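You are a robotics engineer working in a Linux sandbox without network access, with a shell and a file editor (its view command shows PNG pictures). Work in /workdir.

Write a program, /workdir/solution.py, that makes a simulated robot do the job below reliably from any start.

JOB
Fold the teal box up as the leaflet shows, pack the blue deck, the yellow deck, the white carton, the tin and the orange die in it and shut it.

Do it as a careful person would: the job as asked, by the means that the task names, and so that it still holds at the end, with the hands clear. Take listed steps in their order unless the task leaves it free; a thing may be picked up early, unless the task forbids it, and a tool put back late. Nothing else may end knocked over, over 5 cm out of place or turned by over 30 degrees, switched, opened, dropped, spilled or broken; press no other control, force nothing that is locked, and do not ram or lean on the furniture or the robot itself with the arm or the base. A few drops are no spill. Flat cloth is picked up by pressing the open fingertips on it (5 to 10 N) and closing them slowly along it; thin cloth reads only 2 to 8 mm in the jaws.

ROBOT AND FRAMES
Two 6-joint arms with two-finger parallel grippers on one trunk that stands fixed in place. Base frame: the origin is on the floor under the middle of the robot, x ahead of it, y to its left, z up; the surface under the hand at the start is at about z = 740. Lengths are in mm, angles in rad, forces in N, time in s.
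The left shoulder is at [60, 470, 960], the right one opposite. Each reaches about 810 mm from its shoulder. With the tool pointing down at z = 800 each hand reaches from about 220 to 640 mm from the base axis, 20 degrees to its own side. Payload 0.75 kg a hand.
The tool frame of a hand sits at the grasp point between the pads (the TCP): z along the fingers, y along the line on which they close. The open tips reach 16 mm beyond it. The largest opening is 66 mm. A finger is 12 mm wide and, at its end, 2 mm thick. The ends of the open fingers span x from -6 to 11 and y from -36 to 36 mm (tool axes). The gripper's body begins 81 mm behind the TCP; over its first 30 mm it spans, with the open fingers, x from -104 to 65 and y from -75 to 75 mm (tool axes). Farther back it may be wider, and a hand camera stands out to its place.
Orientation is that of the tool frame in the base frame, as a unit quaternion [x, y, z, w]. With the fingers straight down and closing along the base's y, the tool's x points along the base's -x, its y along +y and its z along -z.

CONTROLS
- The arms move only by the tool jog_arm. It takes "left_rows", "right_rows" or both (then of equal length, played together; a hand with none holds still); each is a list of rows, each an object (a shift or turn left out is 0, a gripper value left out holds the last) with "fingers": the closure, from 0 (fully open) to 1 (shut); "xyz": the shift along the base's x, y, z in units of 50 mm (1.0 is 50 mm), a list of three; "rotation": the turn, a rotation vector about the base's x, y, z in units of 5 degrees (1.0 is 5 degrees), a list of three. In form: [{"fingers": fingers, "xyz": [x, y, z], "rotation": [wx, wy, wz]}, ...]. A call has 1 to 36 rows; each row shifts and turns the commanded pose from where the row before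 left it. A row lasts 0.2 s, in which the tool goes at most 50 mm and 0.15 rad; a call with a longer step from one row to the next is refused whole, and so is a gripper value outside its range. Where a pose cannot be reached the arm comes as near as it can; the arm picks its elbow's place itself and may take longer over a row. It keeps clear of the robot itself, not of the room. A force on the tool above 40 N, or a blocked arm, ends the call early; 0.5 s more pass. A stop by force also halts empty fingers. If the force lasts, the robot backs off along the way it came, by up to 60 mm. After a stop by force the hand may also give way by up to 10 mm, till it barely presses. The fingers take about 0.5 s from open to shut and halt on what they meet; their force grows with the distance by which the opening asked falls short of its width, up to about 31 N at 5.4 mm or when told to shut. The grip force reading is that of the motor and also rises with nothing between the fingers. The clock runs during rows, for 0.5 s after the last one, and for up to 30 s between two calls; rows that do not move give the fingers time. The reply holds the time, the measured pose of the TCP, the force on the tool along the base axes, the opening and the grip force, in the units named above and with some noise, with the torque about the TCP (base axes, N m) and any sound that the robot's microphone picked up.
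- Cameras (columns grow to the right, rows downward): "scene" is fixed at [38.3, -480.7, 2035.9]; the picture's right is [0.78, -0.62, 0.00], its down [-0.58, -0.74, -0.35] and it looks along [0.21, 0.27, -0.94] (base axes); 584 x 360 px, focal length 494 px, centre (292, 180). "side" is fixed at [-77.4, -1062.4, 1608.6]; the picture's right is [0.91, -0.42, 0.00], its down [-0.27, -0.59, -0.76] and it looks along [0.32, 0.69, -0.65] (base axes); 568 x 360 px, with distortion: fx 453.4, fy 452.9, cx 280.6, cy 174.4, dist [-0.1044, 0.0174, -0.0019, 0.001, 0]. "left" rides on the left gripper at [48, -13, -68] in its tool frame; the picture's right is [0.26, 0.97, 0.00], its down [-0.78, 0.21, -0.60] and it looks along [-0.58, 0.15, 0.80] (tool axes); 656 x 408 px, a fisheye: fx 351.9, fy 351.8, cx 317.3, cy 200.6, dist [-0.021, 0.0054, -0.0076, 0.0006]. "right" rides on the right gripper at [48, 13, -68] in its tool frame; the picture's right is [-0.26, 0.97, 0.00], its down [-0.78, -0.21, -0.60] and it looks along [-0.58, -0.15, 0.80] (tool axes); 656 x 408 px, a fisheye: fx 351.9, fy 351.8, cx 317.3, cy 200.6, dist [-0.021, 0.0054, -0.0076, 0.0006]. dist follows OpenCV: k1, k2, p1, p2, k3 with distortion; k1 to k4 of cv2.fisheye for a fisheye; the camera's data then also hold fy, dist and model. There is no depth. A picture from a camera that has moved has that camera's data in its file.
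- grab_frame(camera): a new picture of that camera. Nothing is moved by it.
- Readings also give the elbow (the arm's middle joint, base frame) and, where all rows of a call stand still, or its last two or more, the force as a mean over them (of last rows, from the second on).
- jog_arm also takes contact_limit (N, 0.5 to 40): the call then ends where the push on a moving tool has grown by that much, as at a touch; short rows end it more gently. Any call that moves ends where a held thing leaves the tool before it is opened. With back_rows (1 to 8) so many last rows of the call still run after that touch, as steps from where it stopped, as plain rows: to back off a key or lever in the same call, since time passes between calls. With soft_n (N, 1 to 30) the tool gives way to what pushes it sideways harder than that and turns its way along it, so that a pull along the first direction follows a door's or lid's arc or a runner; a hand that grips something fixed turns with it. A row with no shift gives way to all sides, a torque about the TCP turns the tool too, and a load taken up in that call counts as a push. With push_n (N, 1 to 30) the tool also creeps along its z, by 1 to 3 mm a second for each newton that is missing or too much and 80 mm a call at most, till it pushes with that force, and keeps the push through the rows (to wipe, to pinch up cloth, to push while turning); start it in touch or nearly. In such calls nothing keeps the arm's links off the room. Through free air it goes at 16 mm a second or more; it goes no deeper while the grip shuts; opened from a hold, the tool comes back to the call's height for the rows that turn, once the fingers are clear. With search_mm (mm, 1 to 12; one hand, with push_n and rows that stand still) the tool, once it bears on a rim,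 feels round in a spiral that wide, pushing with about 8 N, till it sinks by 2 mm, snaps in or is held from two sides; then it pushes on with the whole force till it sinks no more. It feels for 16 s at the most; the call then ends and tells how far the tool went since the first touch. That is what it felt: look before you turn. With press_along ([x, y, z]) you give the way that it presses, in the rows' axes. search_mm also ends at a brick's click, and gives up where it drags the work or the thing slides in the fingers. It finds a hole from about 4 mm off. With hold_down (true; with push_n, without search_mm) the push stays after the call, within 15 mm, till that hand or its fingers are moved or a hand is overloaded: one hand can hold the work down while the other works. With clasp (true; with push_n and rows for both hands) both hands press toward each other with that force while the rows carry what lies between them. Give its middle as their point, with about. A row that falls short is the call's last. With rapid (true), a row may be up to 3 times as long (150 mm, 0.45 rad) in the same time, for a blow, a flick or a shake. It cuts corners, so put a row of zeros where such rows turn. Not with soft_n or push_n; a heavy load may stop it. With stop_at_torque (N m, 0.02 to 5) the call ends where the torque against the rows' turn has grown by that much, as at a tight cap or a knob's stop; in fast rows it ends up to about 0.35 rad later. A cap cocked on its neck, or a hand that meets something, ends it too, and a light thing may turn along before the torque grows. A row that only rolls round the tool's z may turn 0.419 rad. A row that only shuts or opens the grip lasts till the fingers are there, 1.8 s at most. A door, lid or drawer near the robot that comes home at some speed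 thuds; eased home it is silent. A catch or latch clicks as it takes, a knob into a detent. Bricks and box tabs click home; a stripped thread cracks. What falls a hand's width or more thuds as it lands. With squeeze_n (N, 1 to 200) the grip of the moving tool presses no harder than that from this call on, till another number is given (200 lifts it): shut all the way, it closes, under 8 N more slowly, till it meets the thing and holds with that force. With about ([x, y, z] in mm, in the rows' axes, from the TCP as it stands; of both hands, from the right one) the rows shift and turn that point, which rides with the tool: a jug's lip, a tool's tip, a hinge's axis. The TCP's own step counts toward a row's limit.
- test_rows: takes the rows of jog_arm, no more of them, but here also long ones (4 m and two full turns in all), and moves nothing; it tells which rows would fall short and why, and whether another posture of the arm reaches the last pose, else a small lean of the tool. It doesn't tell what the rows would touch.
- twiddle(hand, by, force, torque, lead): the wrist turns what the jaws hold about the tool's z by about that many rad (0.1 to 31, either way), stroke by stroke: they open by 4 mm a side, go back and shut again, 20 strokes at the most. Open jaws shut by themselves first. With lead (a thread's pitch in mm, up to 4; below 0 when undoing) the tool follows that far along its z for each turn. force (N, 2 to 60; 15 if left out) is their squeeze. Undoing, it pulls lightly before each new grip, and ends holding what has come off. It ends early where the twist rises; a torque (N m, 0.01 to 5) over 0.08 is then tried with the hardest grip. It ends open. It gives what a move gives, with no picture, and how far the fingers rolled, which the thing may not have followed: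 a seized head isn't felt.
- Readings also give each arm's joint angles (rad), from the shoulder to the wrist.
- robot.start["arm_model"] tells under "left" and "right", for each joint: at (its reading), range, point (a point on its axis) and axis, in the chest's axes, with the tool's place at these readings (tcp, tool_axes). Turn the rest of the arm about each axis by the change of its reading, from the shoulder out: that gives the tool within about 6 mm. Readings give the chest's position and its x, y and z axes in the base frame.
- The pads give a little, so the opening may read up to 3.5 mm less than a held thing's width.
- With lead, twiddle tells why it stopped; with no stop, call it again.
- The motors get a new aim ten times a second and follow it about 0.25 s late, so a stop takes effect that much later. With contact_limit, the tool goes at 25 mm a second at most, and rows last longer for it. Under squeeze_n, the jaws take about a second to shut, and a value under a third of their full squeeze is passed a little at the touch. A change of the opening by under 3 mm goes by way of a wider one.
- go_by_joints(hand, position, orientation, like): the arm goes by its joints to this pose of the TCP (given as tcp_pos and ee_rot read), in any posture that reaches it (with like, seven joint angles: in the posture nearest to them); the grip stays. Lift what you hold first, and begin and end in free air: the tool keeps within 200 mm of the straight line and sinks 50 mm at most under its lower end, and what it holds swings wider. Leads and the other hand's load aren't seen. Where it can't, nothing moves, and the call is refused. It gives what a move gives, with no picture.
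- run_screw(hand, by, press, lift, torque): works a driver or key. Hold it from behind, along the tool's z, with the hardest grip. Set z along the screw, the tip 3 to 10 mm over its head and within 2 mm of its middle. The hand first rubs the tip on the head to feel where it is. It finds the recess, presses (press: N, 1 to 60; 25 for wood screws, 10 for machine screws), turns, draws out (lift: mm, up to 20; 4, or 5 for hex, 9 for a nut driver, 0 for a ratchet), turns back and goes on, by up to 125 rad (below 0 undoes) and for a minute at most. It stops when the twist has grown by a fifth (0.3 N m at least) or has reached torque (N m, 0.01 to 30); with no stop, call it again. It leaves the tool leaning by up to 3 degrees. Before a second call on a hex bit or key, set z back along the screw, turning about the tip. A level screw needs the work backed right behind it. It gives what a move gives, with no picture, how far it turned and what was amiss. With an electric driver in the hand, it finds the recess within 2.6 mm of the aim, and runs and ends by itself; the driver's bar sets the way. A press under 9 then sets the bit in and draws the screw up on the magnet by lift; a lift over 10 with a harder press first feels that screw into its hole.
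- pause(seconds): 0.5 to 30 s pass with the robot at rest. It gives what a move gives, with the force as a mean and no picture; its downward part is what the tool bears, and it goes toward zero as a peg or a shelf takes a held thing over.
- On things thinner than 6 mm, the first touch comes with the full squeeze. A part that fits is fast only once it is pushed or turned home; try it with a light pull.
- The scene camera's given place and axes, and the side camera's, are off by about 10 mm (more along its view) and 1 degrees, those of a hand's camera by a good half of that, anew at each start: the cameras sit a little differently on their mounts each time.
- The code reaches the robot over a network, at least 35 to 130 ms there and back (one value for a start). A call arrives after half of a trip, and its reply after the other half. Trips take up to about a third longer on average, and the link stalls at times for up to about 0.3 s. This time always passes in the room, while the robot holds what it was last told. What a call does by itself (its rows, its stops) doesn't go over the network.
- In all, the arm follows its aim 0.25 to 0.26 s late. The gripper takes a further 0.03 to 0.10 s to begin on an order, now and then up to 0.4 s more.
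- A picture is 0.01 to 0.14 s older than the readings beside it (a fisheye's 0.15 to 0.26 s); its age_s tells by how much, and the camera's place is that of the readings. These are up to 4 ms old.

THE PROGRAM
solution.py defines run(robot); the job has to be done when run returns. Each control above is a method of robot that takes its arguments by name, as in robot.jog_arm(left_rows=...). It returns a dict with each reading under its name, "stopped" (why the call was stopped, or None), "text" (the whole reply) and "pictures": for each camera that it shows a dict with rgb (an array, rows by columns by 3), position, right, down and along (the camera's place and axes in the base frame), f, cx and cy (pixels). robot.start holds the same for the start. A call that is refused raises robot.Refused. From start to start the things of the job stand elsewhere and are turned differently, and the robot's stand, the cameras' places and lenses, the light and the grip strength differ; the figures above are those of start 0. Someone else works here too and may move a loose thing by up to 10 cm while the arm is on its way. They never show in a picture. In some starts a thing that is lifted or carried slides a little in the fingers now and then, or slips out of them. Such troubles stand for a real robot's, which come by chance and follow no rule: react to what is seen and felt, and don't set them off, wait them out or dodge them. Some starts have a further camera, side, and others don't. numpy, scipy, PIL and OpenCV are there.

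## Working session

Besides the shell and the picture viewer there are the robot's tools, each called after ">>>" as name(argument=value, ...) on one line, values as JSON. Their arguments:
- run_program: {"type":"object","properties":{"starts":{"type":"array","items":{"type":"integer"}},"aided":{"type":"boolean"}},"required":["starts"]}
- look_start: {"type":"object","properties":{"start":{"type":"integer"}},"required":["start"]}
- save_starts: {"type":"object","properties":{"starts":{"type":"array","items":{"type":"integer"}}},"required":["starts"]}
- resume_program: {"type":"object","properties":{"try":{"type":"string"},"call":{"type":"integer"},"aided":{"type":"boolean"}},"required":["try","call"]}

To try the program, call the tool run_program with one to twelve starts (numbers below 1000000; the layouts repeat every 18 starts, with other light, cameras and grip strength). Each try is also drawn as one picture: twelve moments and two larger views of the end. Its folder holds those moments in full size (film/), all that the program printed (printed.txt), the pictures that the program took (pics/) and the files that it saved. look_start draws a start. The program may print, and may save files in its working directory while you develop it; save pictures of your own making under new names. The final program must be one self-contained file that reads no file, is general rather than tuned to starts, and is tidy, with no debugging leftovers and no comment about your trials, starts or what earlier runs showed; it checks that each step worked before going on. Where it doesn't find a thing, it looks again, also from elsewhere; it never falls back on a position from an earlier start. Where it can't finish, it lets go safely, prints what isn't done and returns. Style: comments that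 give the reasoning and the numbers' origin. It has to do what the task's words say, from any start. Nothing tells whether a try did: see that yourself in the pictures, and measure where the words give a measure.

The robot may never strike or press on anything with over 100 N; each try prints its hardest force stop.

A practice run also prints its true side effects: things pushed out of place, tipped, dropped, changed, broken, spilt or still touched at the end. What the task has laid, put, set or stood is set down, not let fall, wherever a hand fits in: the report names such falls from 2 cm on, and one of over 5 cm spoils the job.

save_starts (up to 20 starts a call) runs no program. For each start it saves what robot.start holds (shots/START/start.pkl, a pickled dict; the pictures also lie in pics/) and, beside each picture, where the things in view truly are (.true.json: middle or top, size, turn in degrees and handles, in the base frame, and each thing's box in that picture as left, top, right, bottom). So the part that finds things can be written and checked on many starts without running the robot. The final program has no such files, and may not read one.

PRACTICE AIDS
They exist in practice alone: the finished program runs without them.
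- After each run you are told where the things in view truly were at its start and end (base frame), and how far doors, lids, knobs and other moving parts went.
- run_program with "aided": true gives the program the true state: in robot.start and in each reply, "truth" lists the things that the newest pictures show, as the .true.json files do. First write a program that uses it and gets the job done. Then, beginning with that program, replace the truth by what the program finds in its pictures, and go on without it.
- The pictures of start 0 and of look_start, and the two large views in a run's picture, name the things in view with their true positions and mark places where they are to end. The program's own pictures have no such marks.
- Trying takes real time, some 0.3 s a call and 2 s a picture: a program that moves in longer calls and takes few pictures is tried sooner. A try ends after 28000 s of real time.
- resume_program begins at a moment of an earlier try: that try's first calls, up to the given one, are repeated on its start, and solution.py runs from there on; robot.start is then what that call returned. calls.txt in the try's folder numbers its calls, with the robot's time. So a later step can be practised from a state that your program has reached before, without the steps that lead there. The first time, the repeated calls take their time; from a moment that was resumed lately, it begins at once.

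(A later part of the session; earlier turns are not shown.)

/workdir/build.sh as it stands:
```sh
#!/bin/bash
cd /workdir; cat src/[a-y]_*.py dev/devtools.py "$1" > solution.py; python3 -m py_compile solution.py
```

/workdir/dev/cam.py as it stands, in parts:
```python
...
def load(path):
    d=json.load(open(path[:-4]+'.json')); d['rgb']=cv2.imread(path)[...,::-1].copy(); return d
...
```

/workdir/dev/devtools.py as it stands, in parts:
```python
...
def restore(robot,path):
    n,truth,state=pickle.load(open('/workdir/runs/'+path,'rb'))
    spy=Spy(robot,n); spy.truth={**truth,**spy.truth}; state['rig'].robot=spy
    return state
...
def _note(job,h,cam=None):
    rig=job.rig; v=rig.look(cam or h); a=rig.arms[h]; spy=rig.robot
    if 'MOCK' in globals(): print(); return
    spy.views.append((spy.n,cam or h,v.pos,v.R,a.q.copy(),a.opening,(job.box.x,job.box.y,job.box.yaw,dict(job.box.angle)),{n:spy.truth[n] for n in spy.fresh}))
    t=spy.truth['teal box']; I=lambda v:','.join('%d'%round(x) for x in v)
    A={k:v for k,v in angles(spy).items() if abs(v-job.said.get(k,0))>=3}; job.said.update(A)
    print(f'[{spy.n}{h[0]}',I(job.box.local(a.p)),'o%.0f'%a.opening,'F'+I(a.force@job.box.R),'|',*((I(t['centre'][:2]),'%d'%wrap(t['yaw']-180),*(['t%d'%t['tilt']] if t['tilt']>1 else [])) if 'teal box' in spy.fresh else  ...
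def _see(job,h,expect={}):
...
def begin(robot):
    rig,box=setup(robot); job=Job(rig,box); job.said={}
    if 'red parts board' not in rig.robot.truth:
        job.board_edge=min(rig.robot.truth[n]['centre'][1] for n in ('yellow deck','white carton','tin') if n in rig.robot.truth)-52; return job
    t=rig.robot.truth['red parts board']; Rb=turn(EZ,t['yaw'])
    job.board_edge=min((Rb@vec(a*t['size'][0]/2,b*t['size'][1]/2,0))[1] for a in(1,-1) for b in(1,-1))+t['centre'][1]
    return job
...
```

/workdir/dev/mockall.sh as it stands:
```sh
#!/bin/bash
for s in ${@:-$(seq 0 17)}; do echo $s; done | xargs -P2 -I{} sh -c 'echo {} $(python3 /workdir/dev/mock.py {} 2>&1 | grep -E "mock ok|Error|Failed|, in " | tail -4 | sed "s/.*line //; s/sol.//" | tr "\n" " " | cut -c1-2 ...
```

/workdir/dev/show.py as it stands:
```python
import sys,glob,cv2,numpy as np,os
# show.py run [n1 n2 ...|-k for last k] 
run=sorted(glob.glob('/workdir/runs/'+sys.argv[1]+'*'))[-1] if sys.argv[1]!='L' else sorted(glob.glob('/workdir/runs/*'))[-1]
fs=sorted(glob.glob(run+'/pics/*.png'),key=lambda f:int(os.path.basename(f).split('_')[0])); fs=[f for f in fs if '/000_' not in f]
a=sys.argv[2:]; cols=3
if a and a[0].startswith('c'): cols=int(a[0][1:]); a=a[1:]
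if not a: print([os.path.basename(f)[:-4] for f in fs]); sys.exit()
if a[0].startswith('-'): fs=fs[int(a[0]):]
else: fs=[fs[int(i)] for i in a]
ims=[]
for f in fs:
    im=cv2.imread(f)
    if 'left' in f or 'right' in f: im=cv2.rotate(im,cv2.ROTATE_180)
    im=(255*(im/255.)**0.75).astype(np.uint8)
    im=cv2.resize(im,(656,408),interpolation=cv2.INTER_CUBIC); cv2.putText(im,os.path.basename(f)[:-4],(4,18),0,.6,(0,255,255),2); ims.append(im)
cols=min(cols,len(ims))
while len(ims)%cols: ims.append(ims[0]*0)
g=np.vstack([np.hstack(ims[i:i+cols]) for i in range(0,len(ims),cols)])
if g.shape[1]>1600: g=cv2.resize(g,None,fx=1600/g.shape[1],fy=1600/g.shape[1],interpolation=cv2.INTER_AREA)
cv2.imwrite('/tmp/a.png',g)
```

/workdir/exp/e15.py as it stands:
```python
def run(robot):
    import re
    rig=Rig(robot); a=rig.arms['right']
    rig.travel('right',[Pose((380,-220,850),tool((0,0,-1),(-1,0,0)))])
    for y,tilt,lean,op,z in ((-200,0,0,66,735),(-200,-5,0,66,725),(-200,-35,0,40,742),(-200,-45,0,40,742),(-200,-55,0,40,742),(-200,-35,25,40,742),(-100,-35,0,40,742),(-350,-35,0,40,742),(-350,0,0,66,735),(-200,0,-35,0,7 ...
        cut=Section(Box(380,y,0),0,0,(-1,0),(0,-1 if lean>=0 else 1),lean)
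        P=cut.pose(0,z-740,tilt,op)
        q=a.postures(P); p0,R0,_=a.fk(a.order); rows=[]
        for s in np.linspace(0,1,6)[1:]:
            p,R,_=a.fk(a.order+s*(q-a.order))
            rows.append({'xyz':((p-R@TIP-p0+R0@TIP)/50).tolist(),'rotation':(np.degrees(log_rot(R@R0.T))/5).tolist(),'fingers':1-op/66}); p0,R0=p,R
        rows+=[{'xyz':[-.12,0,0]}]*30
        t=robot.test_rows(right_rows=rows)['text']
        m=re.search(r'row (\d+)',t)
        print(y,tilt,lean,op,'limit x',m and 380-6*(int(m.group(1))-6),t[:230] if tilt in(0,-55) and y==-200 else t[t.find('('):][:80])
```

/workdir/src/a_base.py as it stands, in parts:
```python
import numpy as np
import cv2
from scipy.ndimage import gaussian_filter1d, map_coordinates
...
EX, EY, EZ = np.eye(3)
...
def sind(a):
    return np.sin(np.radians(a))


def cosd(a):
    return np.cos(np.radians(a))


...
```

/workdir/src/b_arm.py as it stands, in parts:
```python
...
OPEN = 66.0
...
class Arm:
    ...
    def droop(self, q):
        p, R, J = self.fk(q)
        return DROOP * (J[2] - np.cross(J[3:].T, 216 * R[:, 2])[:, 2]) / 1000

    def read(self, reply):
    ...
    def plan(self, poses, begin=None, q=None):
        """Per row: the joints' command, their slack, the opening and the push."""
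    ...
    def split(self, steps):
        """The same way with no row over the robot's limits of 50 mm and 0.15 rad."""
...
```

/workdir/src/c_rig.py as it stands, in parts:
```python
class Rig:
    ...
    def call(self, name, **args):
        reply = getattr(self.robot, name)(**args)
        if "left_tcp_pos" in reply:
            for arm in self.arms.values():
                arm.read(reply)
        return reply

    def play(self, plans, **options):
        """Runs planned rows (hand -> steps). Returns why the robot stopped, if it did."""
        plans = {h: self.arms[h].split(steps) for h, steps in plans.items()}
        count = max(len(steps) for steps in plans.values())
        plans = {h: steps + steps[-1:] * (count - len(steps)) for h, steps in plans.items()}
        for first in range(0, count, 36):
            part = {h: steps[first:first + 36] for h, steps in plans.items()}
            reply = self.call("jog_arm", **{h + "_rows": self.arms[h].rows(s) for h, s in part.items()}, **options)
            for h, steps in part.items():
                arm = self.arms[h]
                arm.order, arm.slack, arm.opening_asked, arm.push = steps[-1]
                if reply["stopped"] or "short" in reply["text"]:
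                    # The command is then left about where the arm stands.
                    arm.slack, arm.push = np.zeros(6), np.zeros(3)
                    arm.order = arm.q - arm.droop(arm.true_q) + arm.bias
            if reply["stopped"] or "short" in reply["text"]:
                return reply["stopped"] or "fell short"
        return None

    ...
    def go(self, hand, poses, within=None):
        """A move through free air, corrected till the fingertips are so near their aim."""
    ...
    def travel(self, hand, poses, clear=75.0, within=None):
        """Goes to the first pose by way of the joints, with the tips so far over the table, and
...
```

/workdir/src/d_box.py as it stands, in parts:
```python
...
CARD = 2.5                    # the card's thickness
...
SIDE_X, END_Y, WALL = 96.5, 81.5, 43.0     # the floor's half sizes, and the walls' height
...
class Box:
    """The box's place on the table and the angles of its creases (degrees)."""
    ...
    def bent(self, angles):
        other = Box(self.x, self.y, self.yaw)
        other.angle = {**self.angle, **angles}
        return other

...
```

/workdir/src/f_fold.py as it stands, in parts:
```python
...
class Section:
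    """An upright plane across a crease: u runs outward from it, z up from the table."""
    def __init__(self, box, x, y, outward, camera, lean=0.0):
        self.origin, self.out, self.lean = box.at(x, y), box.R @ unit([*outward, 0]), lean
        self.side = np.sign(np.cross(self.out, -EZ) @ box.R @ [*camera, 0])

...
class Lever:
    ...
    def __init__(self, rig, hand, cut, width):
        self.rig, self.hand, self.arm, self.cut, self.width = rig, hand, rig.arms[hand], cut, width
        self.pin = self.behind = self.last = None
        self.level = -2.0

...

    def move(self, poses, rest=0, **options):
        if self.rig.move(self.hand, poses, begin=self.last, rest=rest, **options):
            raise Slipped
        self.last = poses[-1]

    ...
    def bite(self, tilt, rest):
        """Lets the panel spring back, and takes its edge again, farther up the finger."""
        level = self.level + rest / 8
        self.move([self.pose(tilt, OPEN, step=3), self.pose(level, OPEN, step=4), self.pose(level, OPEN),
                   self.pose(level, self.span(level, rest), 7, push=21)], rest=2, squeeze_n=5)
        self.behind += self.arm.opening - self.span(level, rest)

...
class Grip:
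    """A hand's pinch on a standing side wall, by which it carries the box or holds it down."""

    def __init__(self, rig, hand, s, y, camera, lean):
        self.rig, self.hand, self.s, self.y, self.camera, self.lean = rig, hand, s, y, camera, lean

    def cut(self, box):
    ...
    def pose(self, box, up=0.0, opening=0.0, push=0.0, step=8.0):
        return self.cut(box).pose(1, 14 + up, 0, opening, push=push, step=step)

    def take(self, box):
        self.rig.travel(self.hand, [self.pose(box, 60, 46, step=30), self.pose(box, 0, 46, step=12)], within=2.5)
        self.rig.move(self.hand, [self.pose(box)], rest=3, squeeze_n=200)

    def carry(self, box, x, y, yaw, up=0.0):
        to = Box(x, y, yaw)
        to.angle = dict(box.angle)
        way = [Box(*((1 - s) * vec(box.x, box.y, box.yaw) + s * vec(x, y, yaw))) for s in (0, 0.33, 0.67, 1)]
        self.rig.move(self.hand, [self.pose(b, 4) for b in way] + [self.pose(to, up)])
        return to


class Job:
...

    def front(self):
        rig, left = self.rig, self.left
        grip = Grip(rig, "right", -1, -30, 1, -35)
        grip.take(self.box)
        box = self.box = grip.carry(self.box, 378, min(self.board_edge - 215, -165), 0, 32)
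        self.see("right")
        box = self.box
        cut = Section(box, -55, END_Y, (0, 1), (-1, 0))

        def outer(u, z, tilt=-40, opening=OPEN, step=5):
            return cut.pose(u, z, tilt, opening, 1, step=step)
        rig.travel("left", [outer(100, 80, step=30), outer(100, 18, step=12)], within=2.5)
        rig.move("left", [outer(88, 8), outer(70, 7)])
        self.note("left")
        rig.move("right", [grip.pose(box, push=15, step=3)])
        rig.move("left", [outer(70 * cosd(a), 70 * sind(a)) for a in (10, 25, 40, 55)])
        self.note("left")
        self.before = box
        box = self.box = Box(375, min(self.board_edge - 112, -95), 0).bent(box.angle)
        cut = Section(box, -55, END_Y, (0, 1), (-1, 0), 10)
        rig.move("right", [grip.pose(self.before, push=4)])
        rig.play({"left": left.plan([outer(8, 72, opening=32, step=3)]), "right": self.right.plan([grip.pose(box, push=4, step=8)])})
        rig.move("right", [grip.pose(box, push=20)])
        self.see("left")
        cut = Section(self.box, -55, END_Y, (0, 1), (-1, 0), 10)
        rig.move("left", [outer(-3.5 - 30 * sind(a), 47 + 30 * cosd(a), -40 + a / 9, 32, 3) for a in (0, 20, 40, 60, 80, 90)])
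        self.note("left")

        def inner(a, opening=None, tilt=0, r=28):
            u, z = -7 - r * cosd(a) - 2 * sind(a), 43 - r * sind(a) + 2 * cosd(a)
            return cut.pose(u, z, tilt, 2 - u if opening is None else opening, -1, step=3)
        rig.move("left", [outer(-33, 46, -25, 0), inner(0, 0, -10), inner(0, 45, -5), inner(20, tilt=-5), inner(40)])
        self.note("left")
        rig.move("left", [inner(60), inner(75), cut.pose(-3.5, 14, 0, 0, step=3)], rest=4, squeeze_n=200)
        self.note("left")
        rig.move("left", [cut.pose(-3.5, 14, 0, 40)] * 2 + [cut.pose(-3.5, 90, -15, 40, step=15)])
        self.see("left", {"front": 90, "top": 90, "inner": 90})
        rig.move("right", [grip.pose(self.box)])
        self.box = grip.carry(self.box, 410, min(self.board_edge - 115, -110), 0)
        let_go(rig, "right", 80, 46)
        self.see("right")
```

View /tmp/a.png

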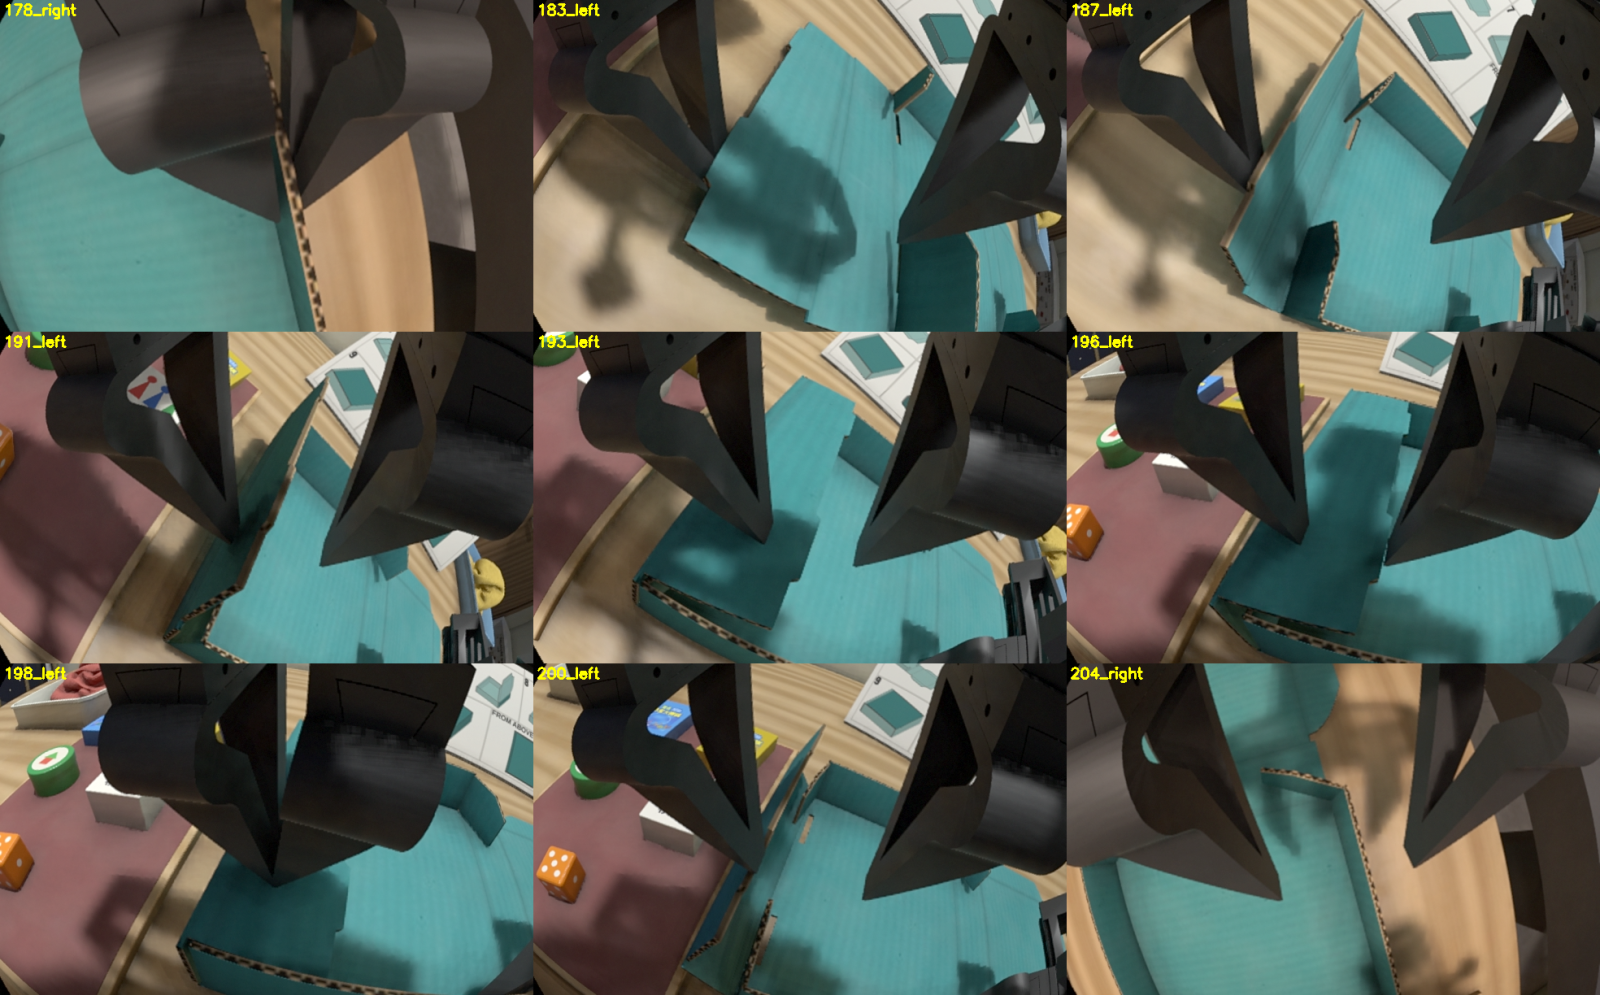

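```bash
cd /workdir; python3 - <<'E'
import pickle
log,views=pickle.load(open('runs/040_start7/log.pkl','rb'))
for n,name,k,r in log:
    if r['stopped']: print(n,r['stopped'])
log,views=pickle.load(open('runs/040_start0/log.pkl','rb'))
for n,name,k,r in log:
    if n in(39,61,138): print(n,len(k.get('right_rows',[])),r['text'][:900])
E
head -5 runs/040_start2/calls.txt; sed -n 133,138p runs/040_start2/calls.txt | cut -c1-150
```

```text
28 stopped in row 2 (right hand): the force on the tool passed its limit at 40 N (the readings are from after the stop); the commanded pose is now the measured one
89 stopped in row 11 (right hand): the held thing left the tool; the commanded pose is now the measured one
90 stopped in row 1 (right hand): the held thing left the tool; the commanded pose is now the measured one
96 stopped in row 6 (right hand): the held thing left the tool; the commanded pose is now the measured one
39 21 time: 119.5
left_tcp_pos: [329.3, 304.8, 1020.5]
left_ee_rot: [-0.003, 1.0, 0.014, -0.007]
left_wrist_force: [-0.2, 0.5, 0.1]
left_ft_torque: [-0.01, 0.0, 0.03]
left_opening: 66.2
left_grasp_force: 0.1
left_joint angles: [0.56, -0.115, 0.0, 1.836, -0.017, 1.449, 0.569]
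left_elbow: [79.3, 456.3, 1264.1]
right_tcp_pos: [412.8, -258.9, 761.6]
right_ee_rot: [-0.627, 0.709, -0.236, 0.22]
right_wrist_force: [-1.5, -1.7, 7.8]
right_ft_torque: [-0.07, 0.18, 0.03]
right_opening: 23.7
right_grasp_force: 0.0
right_joint angles: [0.766, 0.508, 0.0, 2.21, -1.646, 0.485, 0.857]
right_elbow: [200.4, -332.5, 1193.3]
right joints allow a turn about the tool's z of: [2.094, -3.84]
chest position: [-0.2, 0.1, 959.9]
chest axes: [[1.0, 0.0, 0.0002], [0.0, 1.0, 0.0], [-0.0002, 0.0, 1.0]]
stopped in row 11 (right hand): the held thing left the tool; the commanded pose is now the measured one
61 15 time: 176.3
left_tcp_pos: [329.3, 305.0, 1020.8]
left_ee_rot: [-0.003, 1.0, 0.014, -0.006]
left_wrist_force: [-0.5, -0.3, -0.5]
left_ft_torque: [0.0, 0.01, -0.02]
left_opening: 66.2
left_grasp_force: 0.2
left_joint angles: [0.56, -0.117, 0.0, 1.836, -0.017, 1.449, 0.569]
left_elbow: [79.3, 456.3, 1264.1]
right_tcp_pos: [306.8, -231.5, 771.8]
right_ee_rot: [-0.68, 0.7, 0.158, -0.151]
right_wrist_force: [1.7, -0.4, 4.4]
right_ft_torque: [0.01, -0.15, -0.01]
right_opening: 61.1
right_grasp_force: 0.1
right_joint angles: [0.618, 0.569, 0.0, 1.866, 0.297, 1.084, -1.115]
right_elbow: [232.5, -347.8, 1179.7]
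right joints allow a turn about the tool's z of: [4.189, -1.92]
chest position: [-0.1, 0.1, 959.9]
chest axes: [[1.0, 0.0, 0.0001], [0.0, 1.0, 0.0], [-0.0001, 0.0, 1.0]]
stops so far: 1, the hardest at 40 N
stopped in row 2 (right hand): the force on the tool passed its limit at 40 N (the r
138 11 time: 417.1
left_tcp_pos: [302.6, -85.6, 777.5]
left_ee_rot: [0.015, 0.943, -0.332, -0.022]
left_wrist_force: [-0.9, 7.1, 1.7]
left_ft_torque: [0.06, -0.02, 0.03]
left_opening: 66.2
left_grasp_force: 0.0
left_joint angles: [1.04, 0.836, 0.0, 1.396, 0.88, 0.489, 0.3]
left_elbow: [195.4, 242.5, 1116.1]
right_tcp_pos: [258.1, -283.1, 768.8]
right_ee_rot: [0.714, 0.645, 0.19, -0.198]
right_wrist_force: [0.8, -3.8, 2.0]
right_ft_torque: [0.15, -0.13, -0.3]
right_opening: 2.2
right_grasp_force: 31.4
right_joint angles: [0.398, 0.29, 0.0, 2.621, 1.609, 0.501, 0.517]
right_elbow: [191.9, -416.5, 1231.5]
right hand out of reach, approached as far as the arm can: row 8 (row 8: the arm would meet the robot's body; short by 3.0 mm and 0.0 rad)
right joints allow a turn about the tool's z of: [0.349, -3.316]
chest position: [-0.0, 0.1, 959.9]
chest axes: [[1.0, 0.0, 0.0], [0.0, 1.0, 0.0], [0.0, 0.0, 
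1 3.3 s jog_arm
2 8.1 s jog_arm
3 8.2 s grab_frame
4 12.7 s jog_arm
5 12.8 s grab_frame
133 374.4 s jog_arm
134 378.8 s jog_arm
135 378.8 s grab_frame
136 385.0 s jog_arm
137 386.4 s jog_arm
138 387.8 s jog_arm
```

```bash
cd /workdir; python3 - <<'E'
s=open('src/c_rig.py').read()
a=s.index("    def play("); b=s.index("    def move(")
s=s[:a]+'''    def play(self, plans, loaded=False, **options):
        """Runs planned rows (hand -> steps). Returns why the robot stopped, if it did. Card that
        leaves the fingers ends a call too; the rows then go on, unless the hand is loaded."""
        while True:
            plans = {h: self.arms[h].split(steps) for h, steps in plans.items()}
            count = max(len(steps) for steps in plans.values())
            plans = {h: steps + steps[-1:] * (count - len(steps)) for h, steps in plans.items()}
            rows = {h + "_rows": self.arms[h].rows(steps[:36]) for h, steps in plans.items()}
            reply = self.call("jog_arm", **rows, **options)
            why = reply["stopped"] or ("fell short" if "short" in reply["text"] else None)
            for h, steps in plans.items():
                arm = self.arms[h]
                arm.order, arm.slack, arm.opening_asked, arm.push = steps[:36][-1]
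                if why:
                    # The command is then left about where the arm stands.
                    arm.slack, arm.push = np.zeros(6), np.zeros(3)
                    arm.order = arm.q - arm.droop(arm.true_q) + arm.bias
            done = 36
            if why and "held thing" in why and not loaded:
                done = min(int(re.search(r"row (\\d+)", why + " row 1").group(1)), count - 1)
                done = max(done, 1)
            elif why:
                return why
            if done >= count:
                return None
            plans = {h: steps[done:] for h, steps in plans.items()}

'''+s[b:]
open('src/c_rig.py','w').write(s)
s=open('src/a_base.py').read()
s=s.replace("import numpy as np\n","import re\n\nimport numpy as np\n",1)
open('src/a_base.py','w').write(s)

s=open('src/f_fold.py').read()
s=s.replace("""        self.move([self.pose(tilt, OPEN, step=3), self.pose(level, OPEN, step=4), self.pose(level, OPEN),""",
"""        self.move([self.pose(tilt, self.arm.opening, 3, push=9, step=3), self.pose(tilt, OPEN, push=9, step=2),
                   self.pose(level, OPEN, step=4), self.pose(level, OPEN),""")
a=s.index("    def front(self):")
s=s[:a]+'''    def front(self):
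        rig, left = self.rig, self.left
        grip = Grip(rig, "right", -1, -30, 1, -32)
        grip.take(self.box)
        box = self.box = grip.carry(self.box, 395, min(self.board_edge - 215, -165), 0, 32)
        self.see("right")
        box = self.box
        cut = Section(box, -55, END_Y, (0, 1), (-1, 0))

        def outer(u, z, tilt=-40, opening=OPEN, step=5):
            return cut.pose(u, z, tilt, opening, 1, step=step)
        rig.travel("left", [outer(100, 80, step=30), outer(100, 18, step=12)], within=2.5)
        rig.move("left", [outer(88, 8), outer(70, 7)])
        rig.move("right", [grip.pose(box, push=15, step=3)])
        rig.move("left", [outer(70 * cosd(a), 70 * sind(a)) for a in (10, 25, 40, 55, 70, 85)], rest=10)
        self.note("left")
        rig.move("left", [outer(35, 70), outer(50, 120, step=15)])
        self.see("left")
        rig.move("right", [grip.pose(box)])
        self.box = grip.carry(box, 388, min(self.board_edge - 150, -100), 0)
        rig.move("right", [grip.pose(self.box, push=20)])
        self.grip = grip

    def roll_over(self):
        rig, left, grip = self.rig, self.left, self.grip
        self.see("left")
        cut = Section(self.box, -52, END_Y, (0, 1), (-1, 0), 10)

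        def inner(u, z, tilt, opening, push=(0, 0), step=3):
            pose = cut.pose(u, z, tilt, opening, -1, step=step)
            pose.push = push[0] * cut.out + push[1] * EZ
            return pose
        rig.travel("left", [inner(75, 110, -45, 46, step=30), inner(70, 56, -45, 46, step=10)], within=3)
        self.note("left")
        rig.move("left", [inner(35, 62, -45, 46), inner(5, 74, -40, 46)])
        self.note("left")
        for a in (20, 40, 60):
            rig.move("left", [inner(2 - 32 * sind(a), 45 + 32 * cosd(a), -38, 48, (-5 * cosd(a), -5 * sind(a)))])
            self.note("left")

        def down(a, force=5, r=24):
            u, z = -7 - r * cosd(a) - 2 * sind(a), 44 - r * sind(a) + 2 * cosd(a)
            tilt = np.interp(a, (-20, 0, 30, 60, 90), (-36, -30, -22, -14, -2))
            return inner(u, z, tilt, max((3 - u) / cosd(tilt), 0), (0, -force * max(cosd(a), 0)))
        rig.move("left", [down(-20, 3)], squeeze_n=15)
        self.note("left")
        for a in (0, 20, 40, 60, 75):
            rig.move("left", [down(a, 7)])
            self.note("left")
        rig.move("left", [cut.pose(-3.5, 17, 0, 0, step=3)], rest=4, squeeze_n=200)
        self.note("left")
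        rig.move("left", [cut.pose(-3.5, 17, 0, 40)] * 2 + [cut.pose(-3.5, 90, -15, 40, step=15)])
        self.see("left", {"front": 90, "top": 90, "inner": 90})
'''
open('src/f_fold.py','w').write(s)
s=open('dev/devtools.py').read()
s+='''
def resume(robot,path):
    job=restore(robot,path)['job']; job.said={}
    for a in job.rig.arms.values(): a.read(robot.start)
    return job
'''
s=s.replace("t['tilt']>1 else [])) if","t['tilt']>1 else [])) if")
open('dev/devtools.py','w').write(s)
E
cat > exp/e17.py <<'E'

def run(robot):
    if 'MOCK' in globals(): return steps(begin(robot),'side_walls','ears','front','roll_over')
    t=robot.start['time']; k=min((abs(t-T),k) for k,T in ((2,378.8),(9,502),(0,391)))[1]
    job=resume(robot,f'040_start{k}/ck_ears.pkl'); print(k,t)
    job.survey()
    if min(job.box.angle[n] for n in ('side1','side-1','front ear1','front ear-1'))<60: return
    steps(job,'front','roll_over')
E
sed -n 171p runs/040_start9/calls.txt; sed -n 125p runs/040_start0/calls.txt; ./build.sh exp/e17.py; dev/mockall.sh 0 2 9 7
```

```text
171 506.1 s grab_frame
125 389.7 s grab_frame
0 mock ok
2 mock ok
7 mock ok
9 mock ok
```

>>> resume_program(try="040_start2", call=135, aided=true)

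```text
start 2: the program ran to its end; ended at 463 s after 52 calls; force stops 1, the hardest at 40 N; side effects: travel box inner is still touched; travel box right side is still touched; picture: runs/041_start2/film.png
truly, at the start (base frame, mm): teal box middle [419.0, -180.0, 741.0], turned 177.0 degrees; blue deck middle [484.0, 151.0, 758.0], turned -87.0 degrees; teal box inside top [418.0, -182.0, 743.0], turned 177.0 degrees; yellow deck middle [483.0, 55.0, 758.0], turned -94.0 degrees; white carton middle [383.0, 56.0, 762.0], turned -85.0 degrees; tin middle [384.0, 152.0, 761.0], turned -90.0 degrees; orange die middle [293.0, 104.0, 761.0], turned -76.0 degrees; red parts board middle [388.0, 104.0, 744.0], turned -90.0 degrees; teal box right side middle [301.0, -174.0, 741.0], turned to 0.0 degrees (shut 90.0, open 0.0); teal box inner wall middle [427.0, -28.0, 741.0], turned to 0.0 degrees (shut 90.0, open 0.0); teal box right front ear middle [306.0, -69.0, 741.0], turned to -0.0 degrees (shut 90.0, open 0.0); teal box wall top middle [425.0, -52.0, 741.0], turned to -0.0 degrees (shut 90.0, open 0.0); teal box front wall middle [424.0, -77.0, 741.0], turned to -0.0 degrees (shut 90.0, open 0.0); teal box right back ear middle [295.0, -276.0, 741.0], turned to 0.0 degrees (shut 90.0, open 0.0); teal box back wall middle [413.0, -283.0, 741.0], turned to -0.0 degrees (shut 90.0, open 0.0); teal box left side middle [537.0, -187.0, 741.0], turned to 0.0 degrees (shut 90.0, open 0.0)
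truly, at the end (base frame, mm): teal box middle [391.0, -151.0, 741.0], turned 178.0 degrees; blue deck middle [484.0, 155.0, 758.0], turned -87.0 degrees; teal box inside top [391.0, -153.0, 743.0], turned 178.0 degrees; yellow deck middle [484.0, 59.0, 758.0], turned -94.0 degrees; white carton middle [384.0, 58.0, 762.0], turned -85.0 degrees; tin middle [384.0, 154.0, 761.0], turned -90.0 degrees; orange die middle [294.0, 106.0, 761.0], turned -76.0 degrees; teal box right back ear middle [315.0, -234.0, 763.0], turned to 73.5 degrees (shut 90.0, open 0.0); teal box right side middle [294.0, -148.0, 763.0], turned to 89.2 degrees (shut 90.0, open 0.0); teal box inner wall middle [393.0, -55.0, 811.0], turned to 2.4 degrees (shut 90.0, open 0.0); teal box right front ear middle [323.0, -70.0, 763.0], turned to 88.6 degrees (shut 90.0, open 0.0); teal box wall top middle [393.0, -59.0, 787.0], turned to 3.0 degrees (shut 90.0, open 0.0); teal box front wall middle [393.0, -64.0, 763.0], turned to 76.7 degrees (shut 90.0, open 0.0); teal box back wall middle [388.0, -254.0, 741.0], turned to 0.2 degrees (shut 90.0, open 0.0); teal box left front ear middle [469.0, -73.0, 770.0], turned to 85.1 degrees (shut 90.0, open 0.0); teal box right lid wing middle [277.0, -352.0, 742.0], turned to 0.1 degrees (shut 90.0, open 0.0)
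truly, parts that move: teal box right side turns from 90 (shut) to 0 (open) degrees: 0 at the start, 0 to 138.3 on the way, 89.2 at the end; teal box inner wall turns from 90 (shut) to 0 (open) degrees: 0 at the start, 0 to 6.2 on the way, 2.4 at the end; teal box right front ear turns from 90 (shut) to 0 (open) degrees: -0 at the start, -5.5 to 135.3 on the way, 88.6 at the end; teal box wall top turns from 90 (shut) to 0 (open) degrees: -0 at the start, -0 to 7.4 on the way, 3 at the end; teal box front wall turns from 90 (shut) to 0 (open) degrees: -0 at the start, -0 to 89.3 on the way, 76.7 at the end; teal box right back ear turns from 90 (shut) to 0 (open) degrees: 0 at the start, -5.7 to 127.1 on the way, 73.5 at the end; teal box back wall turns from 90 (shut) to 0 (open) degrees: -0 at the start, -1.5 to 2.1 on the way, 0.2 at the end; teal box left side turns from 90 (shut) to 0 (open) degrees: 0 at the start, 0 to 140.8 on the way, 80.9 at the end
2 377.1
[137r -1,-42,147 o66 F2,3,-1 | 408,-186 -10 s-=81 fe-=79 be-=74 s+=81 be+=64 fe+=74]
[146r -95,-41,44 o2 F2,1,-2 | 396,-223 -1 t7]
[154l -51,65,92 o66 F-4,9,1 | 397,-237 -3 s-=91 I=6 fe-=89 T=7 F=70 fe+=83]
[156l -57,108,138 o66 F3,-6,0 | 397,-237 -3 F=35]
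== front 159
[160l -47,33,138 o66 F3,-5,-1 | 391,-148 -1 fe-=84]
[163l -53,169,39 o46 F-2,2,2 | 390,-148 -1]
[165l -53,107,60 o46 F-2,5,2 | 390,-148 -1 F=48 fe+=74]
[167l -54,93,61 o48 F-1,6,1 | 390,-148 -1 fe-=87 F=59 fe+=79]
[169l -54,86,52 o48 F-2,7,2 | 390,-148 -1]
[171l -54,82,39 o48 F-3,7,2 | 390,-149 -1 F=55]
[173l -55,79,34 o40 F-4,9,3 | 390,-149 -1 F=62]
[175l -56,78,23 o40 F-2,7,1 | 390,-149 -1 F=54 fe+=76]
[177l -60,76,18 o36 F-3,7,1 | 390,-149 -1 T=2 F=58]
[179l -61,75,15 o32 F-3,6,1 | 390,-149 -1 F=63 fe+=80]
[181l -61,76,14 o26 F-3,8,0 | 390,-150 -1 I=2 F=70 fe+=83]
[183l -59,78,17 o19 F-1,6,-1 | 390,-150 -1 F=75]
[185l -59,79,17 o6 F-5,12,0 | 391,-151 -2 fe-=90 F=89 fe+=89]
[187l -59,78,87 o40 F3,-6,-2 | 391,-151 -2 F=77 fe+=85]
== roll_over 187
```

```bash
cd /workdir; python3 dev/show.py 041 -12 >/dev/null; python3 dev/show.py 041 4 5 6 7 9 11
```

```text
(no output)
```

View /tmp/a.png

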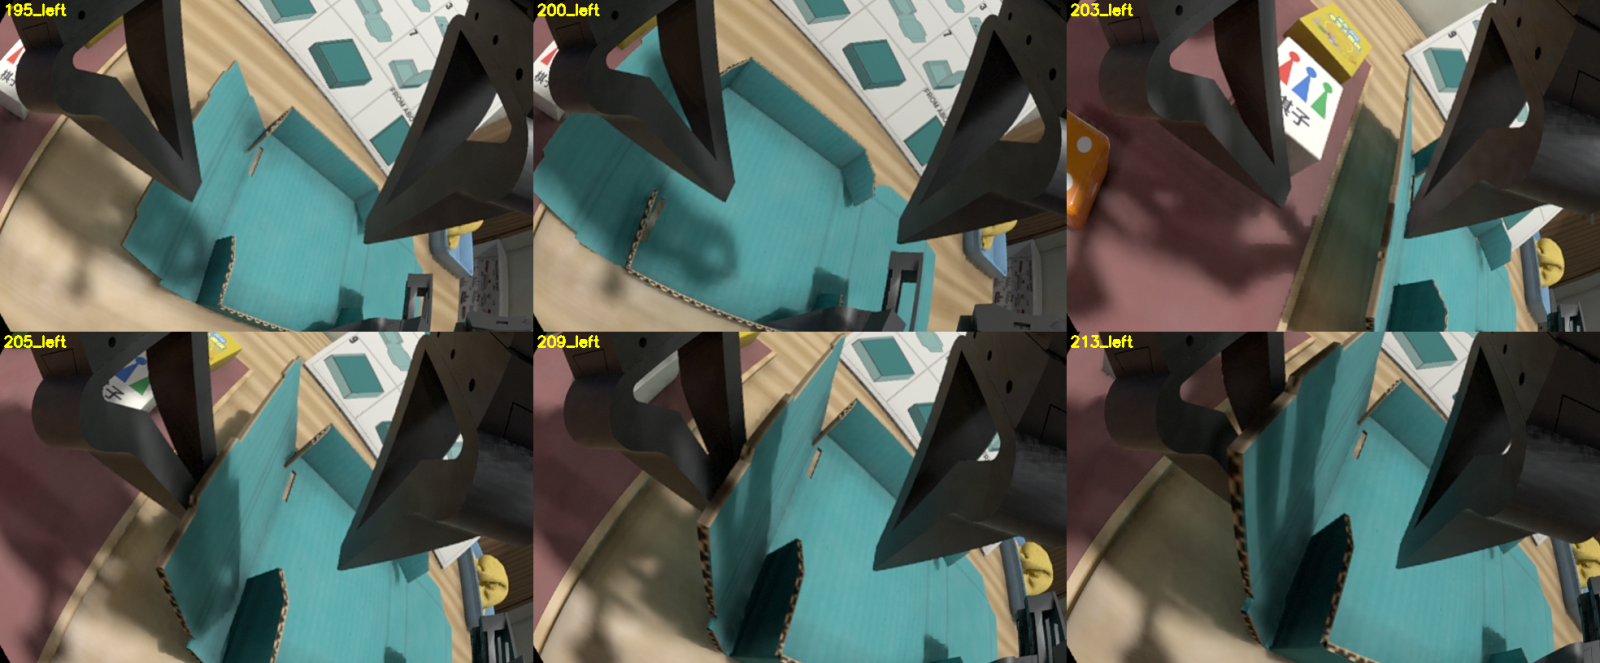

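```bash
cd /workdir; python3 - <<'E'
s=open('src/f_fold.py').read()
a=s.index("        rig.move(\"left\", [outer(70 * cosd(a), 70 * sind(a)) for a in (10, 25, 40, 55, 70, 85)], rest=10)")
s=s[:a]+'''        rig.move("left", [outer(r * cosd(a), r * sind(a)) for a, r in ((10, 70), (25, 68), (40, 64), (52, 60))])
        self.see("left")
        cut = Section(self.box, -55, END_Y, (0, 1), (-1, 0))

        def pinch(wall, panel, opening=0.0, step=4):
            u, z = 50 * cosd(wall) + 7 * cosd(panel), CARD / 2 + 50 * sind(wall) + 7 * sind(panel)
            return cut.pose(u, z, panel - 90, opening, step=step)
        rig.move("left", [pinch(52, 52)], rest=2, squeeze_n=200)
        self.note("left")
        box = Box(390, max(min(self.board_edge - 145, -100), -135), 0).bent(self.box.angle)
        cut = Section(box, -55, END_Y, (0, 1), (-1, 0), 15)
        rig.move("right", [grip.pose(self.box, push=2)])
        rig.play({"left": left.plan([pinch(52, 52, step=6)]), "right": self.right.plan([grip.pose(box, push=2, step=6)])})
        rig.move("right", [grip.pose(box, push=15)])
        self.box = box
        self.see("left")
        cut = Section(self.box, -55, END_Y, (0, 1), (-1, 0), 15)
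        rig.move("left", [pinch(35, 65), pinch(22, 85)])
        self.note("left")
        rig.move("left", [pinch(14, 108)], rest=12)
        self.note("left")
        rig.move("left", [pinch(25, 85), pinch(25, 85, 24), pinch(25, 85, 24), cut.pose(55, 90, -10, 24, step=15)])
        self.see("left")
        self.grip = grip

    def roll_over(self):
        rig, left, grip = self.rig, self.left, self.grip
        cut = Section(self.box, -52, END_Y, (0, 1), (-1, 0), 10)

        def inner(u, z, tilt, opening, push=(0, 0), step=4):
            pose = cut.pose(u, z, tilt, opening, -1, step=step)
            pose.push = push[0] * cut.out + push[1] * EZ
            return pose
        rig.go("left", [inner(78, 90, -25, 0, step=20), inner(74, 47, -25, 0, step=10)])
        self.note("left")
        rig.move("left", [inner(69 * cosd(a), 69 * sind(a), t, o) for a, t, o in ((42, -25, 0), (60, -30, 0), (75, -36, 25), (90, -38, 46))])
        self.note("left")
        rig.move("left", [inner(-20, 67, -38, 46, (-2, 0))])
        self.note("left")

        def down(a, force=4, r=25):
            hinge = np.interp(a, (40, 90), (-1, -7)), np.interp(a, (40, 90), (51, 45))
            u, z = hinge[0] - r * cosd(a) - 2 * sind(a), hinge[1] - r * sind(a) + 2 * cosd(a)
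            tilt = np.interp(a, (-20, 0, 30, 60, 90), (-38, -35, -25, -10, 0))
            return inner(u, z, tilt, max((2 - u) / cosd(tilt), 0), (0, -force * max(cosd(a), 0)))
        rig.move("left", [down(-15, 3)], squeeze_n=15)
        self.note("left")
        for a in (10, 35, 55, 70, 85):
            rig.move("left", [down(a)], rest=2)
            self.note("left")
        rig.move("left", [cut.pose(-3.5, 14, 0, 7, step=3)], rest=4, squeeze_n=200)
        self.note("left")
        rig.move("left", [cut.pose(-3.5, 14, 0, 2, push=8, step=3)], rest=4, squeeze_n=200)
        self.note("left")
        rig.move("left", [cut.pose(-3.5, 17, 0, 40)] * 2 + [cut.pose(-3.5, 90, -15, 40, step=15)])
        self.see("left", {"front": 90, "top": 90, "inner": 90})
'''
open('src/f_fold.py','w').write(s)
E
./build.sh exp/e17.py; dev/mockall.sh 0 2 9 7
```

```text
0 mock ok
2 mock ok
7 mock ok
9 mock ok
```

>>> resume_program(try="040_start2", call=135, aided=true)

```text
start 2: the program ran to its end; ended at 427 s after 25 calls; force stops 0; side effects: travel box inner is still touched; travel box right side is still touched; picture: runs/042_start2/film.png
truly, at the start (base frame, mm): teal box middle [419.0, -180.0, 741.0], turned 177.0 degrees; blue deck middle [484.0, 151.0, 758.0], turned -87.0 degrees; teal box inside top [418.0, -182.0, 743.0], turned 177.0 degrees; yellow deck middle [483.0, 55.0, 758.0], turned -94.0 degrees; white carton middle [383.0, 56.0, 762.0], turned -85.0 degrees; tin middle [384.0, 152.0, 761.0], turned -90.0 degrees; orange die middle [293.0, 104.0, 761.0], turned -76.0 degrees; red parts board middle [388.0, 104.0, 744.0], turned -90.0 degrees; teal box right side middle [301.0, -174.0, 741.0], turned to 0.0 degrees (shut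 90.0, open 0.0); teal box inner wall middle [427.0, -28.0, 741.0], turned to 0.0 degrees (shut 90.0, open 0.0); teal box right front ear middle [306.0, -69.0, 741.0], turned to -0.0 degrees (shut 90.0, open 0.0); teal box wall top middle [425.0, -52.0, 741.0], turned to -0.0 degrees (shut 90.0, open 0.0); teal box front wall middle [424.0, -77.0, 741.0], turned to -0.0 degrees (shut 90.0, open 0.0); teal box right back ear middle [295.0, -276.0, 741.0], turned to 0.0 degrees (shut 90.0, open 0.0); teal box back wall middle [413.0, -283.0, 741.0], turned to -0.0 degrees (shut 90.0, open 0.0); teal box left side middle [537.0, -187.0, 741.0], turned to 0.0 degrees (shut 90.0, open 0.0)
truly, at the end (base frame, mm): teal box middle [397.0, -142.0, 741.0], turned -180.0 degrees; blue deck middle [484.0, 155.0, 758.0], turned -87.0 degrees; teal box inside top [397.0, -144.0, 743.0], turned -180.0 degrees; yellow deck middle [484.0, 59.0, 758.0], turned -94.0 degrees; white carton middle [384.0, 58.0, 762.0], turned -85.0 degrees; tin middle [384.0, 154.0, 761.0], turned -90.0 degrees; orange die middle [294.0, 106.0, 761.0], turned -76.0 degrees; teal box right side middle [299.0, -143.0, 763.0], turned to 88.3 degrees (shut 90.0, open 0.0); teal box right back ear middle [323.0, -228.0, 763.0], turned to 73.5 degrees (shut 90.0, open 0.0); teal box inner wall middle [396.0, -12.0, 781.0], turned to 43.8 degrees (shut 90.0, open 0.0); teal box right front ear middle [326.0, -59.0, 764.0], turned to 78.7 degrees (shut 90.0, open 0.0); teal box wall top middle [396.0, -17.0, 758.0], turned to 20.6 degrees (shut 90.0, open 0.0); teal box front wall middle [396.0, -40.0, 749.0], turned to 19.2 degrees (shut 90.0, open 0.0); teal box back wall middle [397.0, -245.0, 741.0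], turned to 0.2 degrees (shut 90.0, open 0.0); red parts board middle [389.0, 106.0, 744.0], turned -90.0 degrees; teal box left front ear middle [473.0, -56.0, 769.0], turned to 74.2 degrees (shut 90.0, open 0.0)
truly, parts that move: teal box right side turns from 90 (shut) to 0 (open) degrees: 0 at the start, 0 to 91.9 on the way, 88.3 at the end; teal box inner wall turns from 90 (shut) to 0 (open) degrees: 0 at the start, -3.4 to 43.8 on the way, 43.8 at the end; teal box right front ear turns from 90 (shut) to 0 (open) degrees: -0 at the start, -0 to 88.1 on the way, 78.7 at the end; teal box wall top turns from 90 (shut) to 0 (open) degrees: -0 at the start, -0.9 to 20.6 on the way, 20.6 at the end; teal box front wall turns from 90 (shut) to 0 (open) degrees: -0 at the start, -0 to 58 on the way, 19.2 at the end; teal box right back ear turns from 90 (shut) to 0 (open) degrees: 0 at the start, 0 to 73.6 on the way, 73.5 at the end; teal box back wall turns from 90 (shut) to 0 (open) degrees: -0 at the start, -1.6 to 0.9 on the way, 0.2 at the end; teal box left side turns from 90 (shut) to 0 (open) degrees: 0 at the start, 0 to 80.9 on the way, 80.9 at the end
2 377.1
[137r -1,-42,147 o66 F2,3,-1 | 408,-186 -10 s-=81 fe-=79 be-=74 s+=81 be+=64 fe+=74]
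[145r -91,-42,45 o2 F1,1,-3 | 399,-225 -1 t7]
[152l -46,101,68 o66 F-4,8,1 | 401,-244 -3 s-=89 I=9 fe-=84 T=11 F=32]
[154l -52,119,54 o2 F-7,14,8 | 401,-245 -4 I=-3 fe-=88 F=58 fe+=79]
[158l -50,121,47 o2 F3,0,-1 | 396,-142 1 t3 s-=92 I=5 T=6 F=41 fe+=74]
[160l -50,130,34 o2 F-3,8,6 | 397,-142 0 s-=88 I=44 fe-=79 T=21 F=19]
FAILED the left arm can't reach [340. -15. 761.]
```

```bash
cd /workdir; python3 - <<'E'
s=open('src/f_fold.py').read()
s=s.replace("""    def __init__(self, rig, hand, s, y, camera, lean):
        self.rig, self.hand, self.s, self.y, self.camera, self.lean = rig, hand, s, y, camera, lean
""","""    def __init__(self, rig, hand, s, y, camera, lean, wall=90.0):
        self.rig, self.hand, self.s, self.y, self.camera, self.lean = rig, hand, s, y, camera, lean
        self.wall = wall
""")
s=s.replace("return self.cut(box).pose(1, 14 + up, 0, opening, push=push, step=step)","return self.cut(box).pose(13 * cosd(self.wall), 14 + up, self.wall - 90, opening, push=push, step=step)")
s=s.replace('grip = Grip(rig, "right", -1, -30, 1, -32)','grip = Grip(rig, "right", -1, -30, 1, -32, 78)')
s=s.replace("box = Box(390, max(min(self.board_edge - 145, -100), -135), 0).bent(self.box.angle)","box = Box(388, min(self.board_edge - 122, -100), 0).bent(self.box.angle)")
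s=s.replace('rig.move("left", [pinch(14, 108)], rest=12)','rig.move("left", [pinch(16, 102)], rest=12)')
s=s.replace("""        rig.move("left", [inner(-20, 67, -38, 46, (-2, 0))])
""","""        grip.wall = 89
        rig.move("right", [grip.pose(self.box, push=15)])
        rig.move("left", [inner(-20, 67, -38, 46, (-2, 0))])
""")
open('src/f_fold.py','w').write(s)
E
./build.sh exp/e17.py; dev/mockall.sh 0 2 9 7
```

```text
0 mock ok
2 mock ok
7 mock ok
9 mock ok
```

>>> resume_program(try="040_start2", call=135, aided=true)

```text
start 2: the program ran to its end; ended at 382 s after 2 calls; force stops 0; side effects: none; picture: runs/043_start2/film.png
truly, at the start (base frame, mm): teal box middle [419.0, -180.0, 741.0], turned 177.0 degrees; blue deck middle [484.0, 151.0, 758.0], turned -87.0 degrees; teal box inside top [418.0, -182.0, 743.0], turned 177.0 degrees; yellow deck middle [483.0, 55.0, 758.0], turned -94.0 degrees; white carton middle [383.0, 56.0, 762.0], turned -85.0 degrees; tin middle [384.0, 152.0, 761.0], turned -90.0 degrees; orange die middle [293.0, 104.0, 761.0], turned -76.0 degrees; red parts board middle [388.0, 104.0, 744.0], turned -90.0 degrees; teal box right side middle [301.0, -174.0, 741.0], turned to 0.0 degrees (shut 90.0, open 0.0); teal box inner wall middle [427.0, -28.0, 741.0], turned to 0.0 degrees (shut 90.0, open 0.0); teal box right front ear middle [306.0, -69.0, 741.0], turned to -0.0 degrees (shut 90.0, open 0.0); teal box wall top middle [425.0, -52.0, 741.0], turned to -0.0 degrees (shut 90.0, open 0.0); teal box front wall middle [424.0, -77.0, 741.0], turned to -0.0 degrees (shut 90.0, open 0.0); teal box right back ear middle [295.0, -276.0, 741.0], turned to 0.0 degrees (shut 90.0, open 0.0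); teal box back wall middle [413.0, -283.0, 741.0], turned to -0.0 degrees (shut 90.0, open 0.0); teal box left side middle [537.0, -187.0, 741.0], turned to 0.0 degrees (shut 90.0, open 0.0)
truly, at the end (base frame, mm): teal box middle [408.0, -186.0, 741.0], turned 170.0 degrees; blue deck middle [484.0, 155.0, 758.0], turned -87.0 degrees; teal box inside top [408.0, -188.0, 743.0], turned 170.0 degrees; yellow deck middle [484.0, 59.0, 758.0], turned -94.0 degrees; white carton middle [384.0, 58.0, 762.0], turned -85.0 degrees; tin middle [384.0, 154.0, 761.0], turned -90.0 degrees; orange die middle [294.0, 106.0, 761.0], turned -76.0 degrees; teal box left back ear middle [469.0, -287.0, 766.0], turned to 63.6 degrees (shut 90.0, open 0.0); teal box right back ear middle [317.0, -256.0, 766.0], turned to 73.6 degrees (shut 90.0, open 0.0); teal box left side middle [506.0, -204.0, 763.0], turned to 80.9 degrees (shut 90.0, open 0.0); teal box back wall middle [390.0, -288.0, 742.0], turned to 0.0 degrees (shut 90.0, open 0.0); teal box right side middle [310.0, -168.0, 763.0], turned to 80.6 degrees (shut 90.0, open 0.0); teal box left front ear middle [496.0, -115.0, 767.0], turned to 74.0 degrees (shut 90.0, open 0.0); teal box right front ear middle [350.0, -91.0, 767.0], turned to 78.7 degrees (shut 90.0, open 0.0); teal box front wall middle [426.0, -84.0, 742.0], turned to 0.8 degrees (shut 90.0, open 0.0); teal box wall top middle [431.0, -60.0, 742.0], turned to 0.4 degrees (shut 90.0, open 0.0)
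truly, parts that move: teal box right side turns from 90 (shut) to 0 (open) degrees: 0 at the start, 0 to 80.6 on the way, 80.6 at the end; teal box inner wall turns from 90 (shut) to 0 (open) degrees: 0 at the start, 0 to 0 on the way, 0 at the end; teal box right front ear turns from 90 (shut) to 0 (open) degrees: -0 at the start, -0 to 78.7 on the way, 78.7 at the end; teal box wall top turns from 90 (shut) to 0 (open) degrees: -0 at the start, -0 to 0.4 on the way, 0.4 at the end; teal box front wall turns from 90 (shut) to 0 (open) degrees: -0 at the start, -0 to 0.8 on the way, 0.8 at the end; teal box right back ear turns from 90 (shut) to 0 (open) degrees: 0 at the start, 0 to 73.6 on the way, 73.6 at the end; teal box back wall turns from 90 (shut) to 0 (open) degrees: -0 at the start, -0 to -0 on the way, 0 at the end; teal box left side turns from 90 (shut) to 0 (open) degrees: 0 at the start, 0 to 80.9 on the way, 80.9 at the end
2 377.1
[137r -2,-41,148 o66 F2,3,-1 | 408,-186 -10 s-=81 fe-=79 be-=74 s+=81 be+=64 fe+=74]
FAILED the right arm can't reach [ 304. -197.  817.]
```

```bash
cd /workdir; python3 - <<'E'
s=open('src/f_fold.py').read()
s=s.replace('''grip = Grip(rig, "right", -1, -30, 1, -32, 78)
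        grip.take(self.box)
''','''grip = Grip(rig, "right", -1, -30, 1, -30)
        grip.take(self.box)
''')
s=s.replace('''        rig.move("right", [grip.pose(box, push=15, step=3)])
''','''        grip.wall = 78
        rig.move("right", [grip.pose(box, push=15, step=3)])
''')
open('src/f_fold.py','w').write(s)
E
./build.sh exp/e17.py; dev/mockall.sh 0 2 9 7
```

```text
0 mock ok
2 mock ok
7 mock ok
9 mock ok
```

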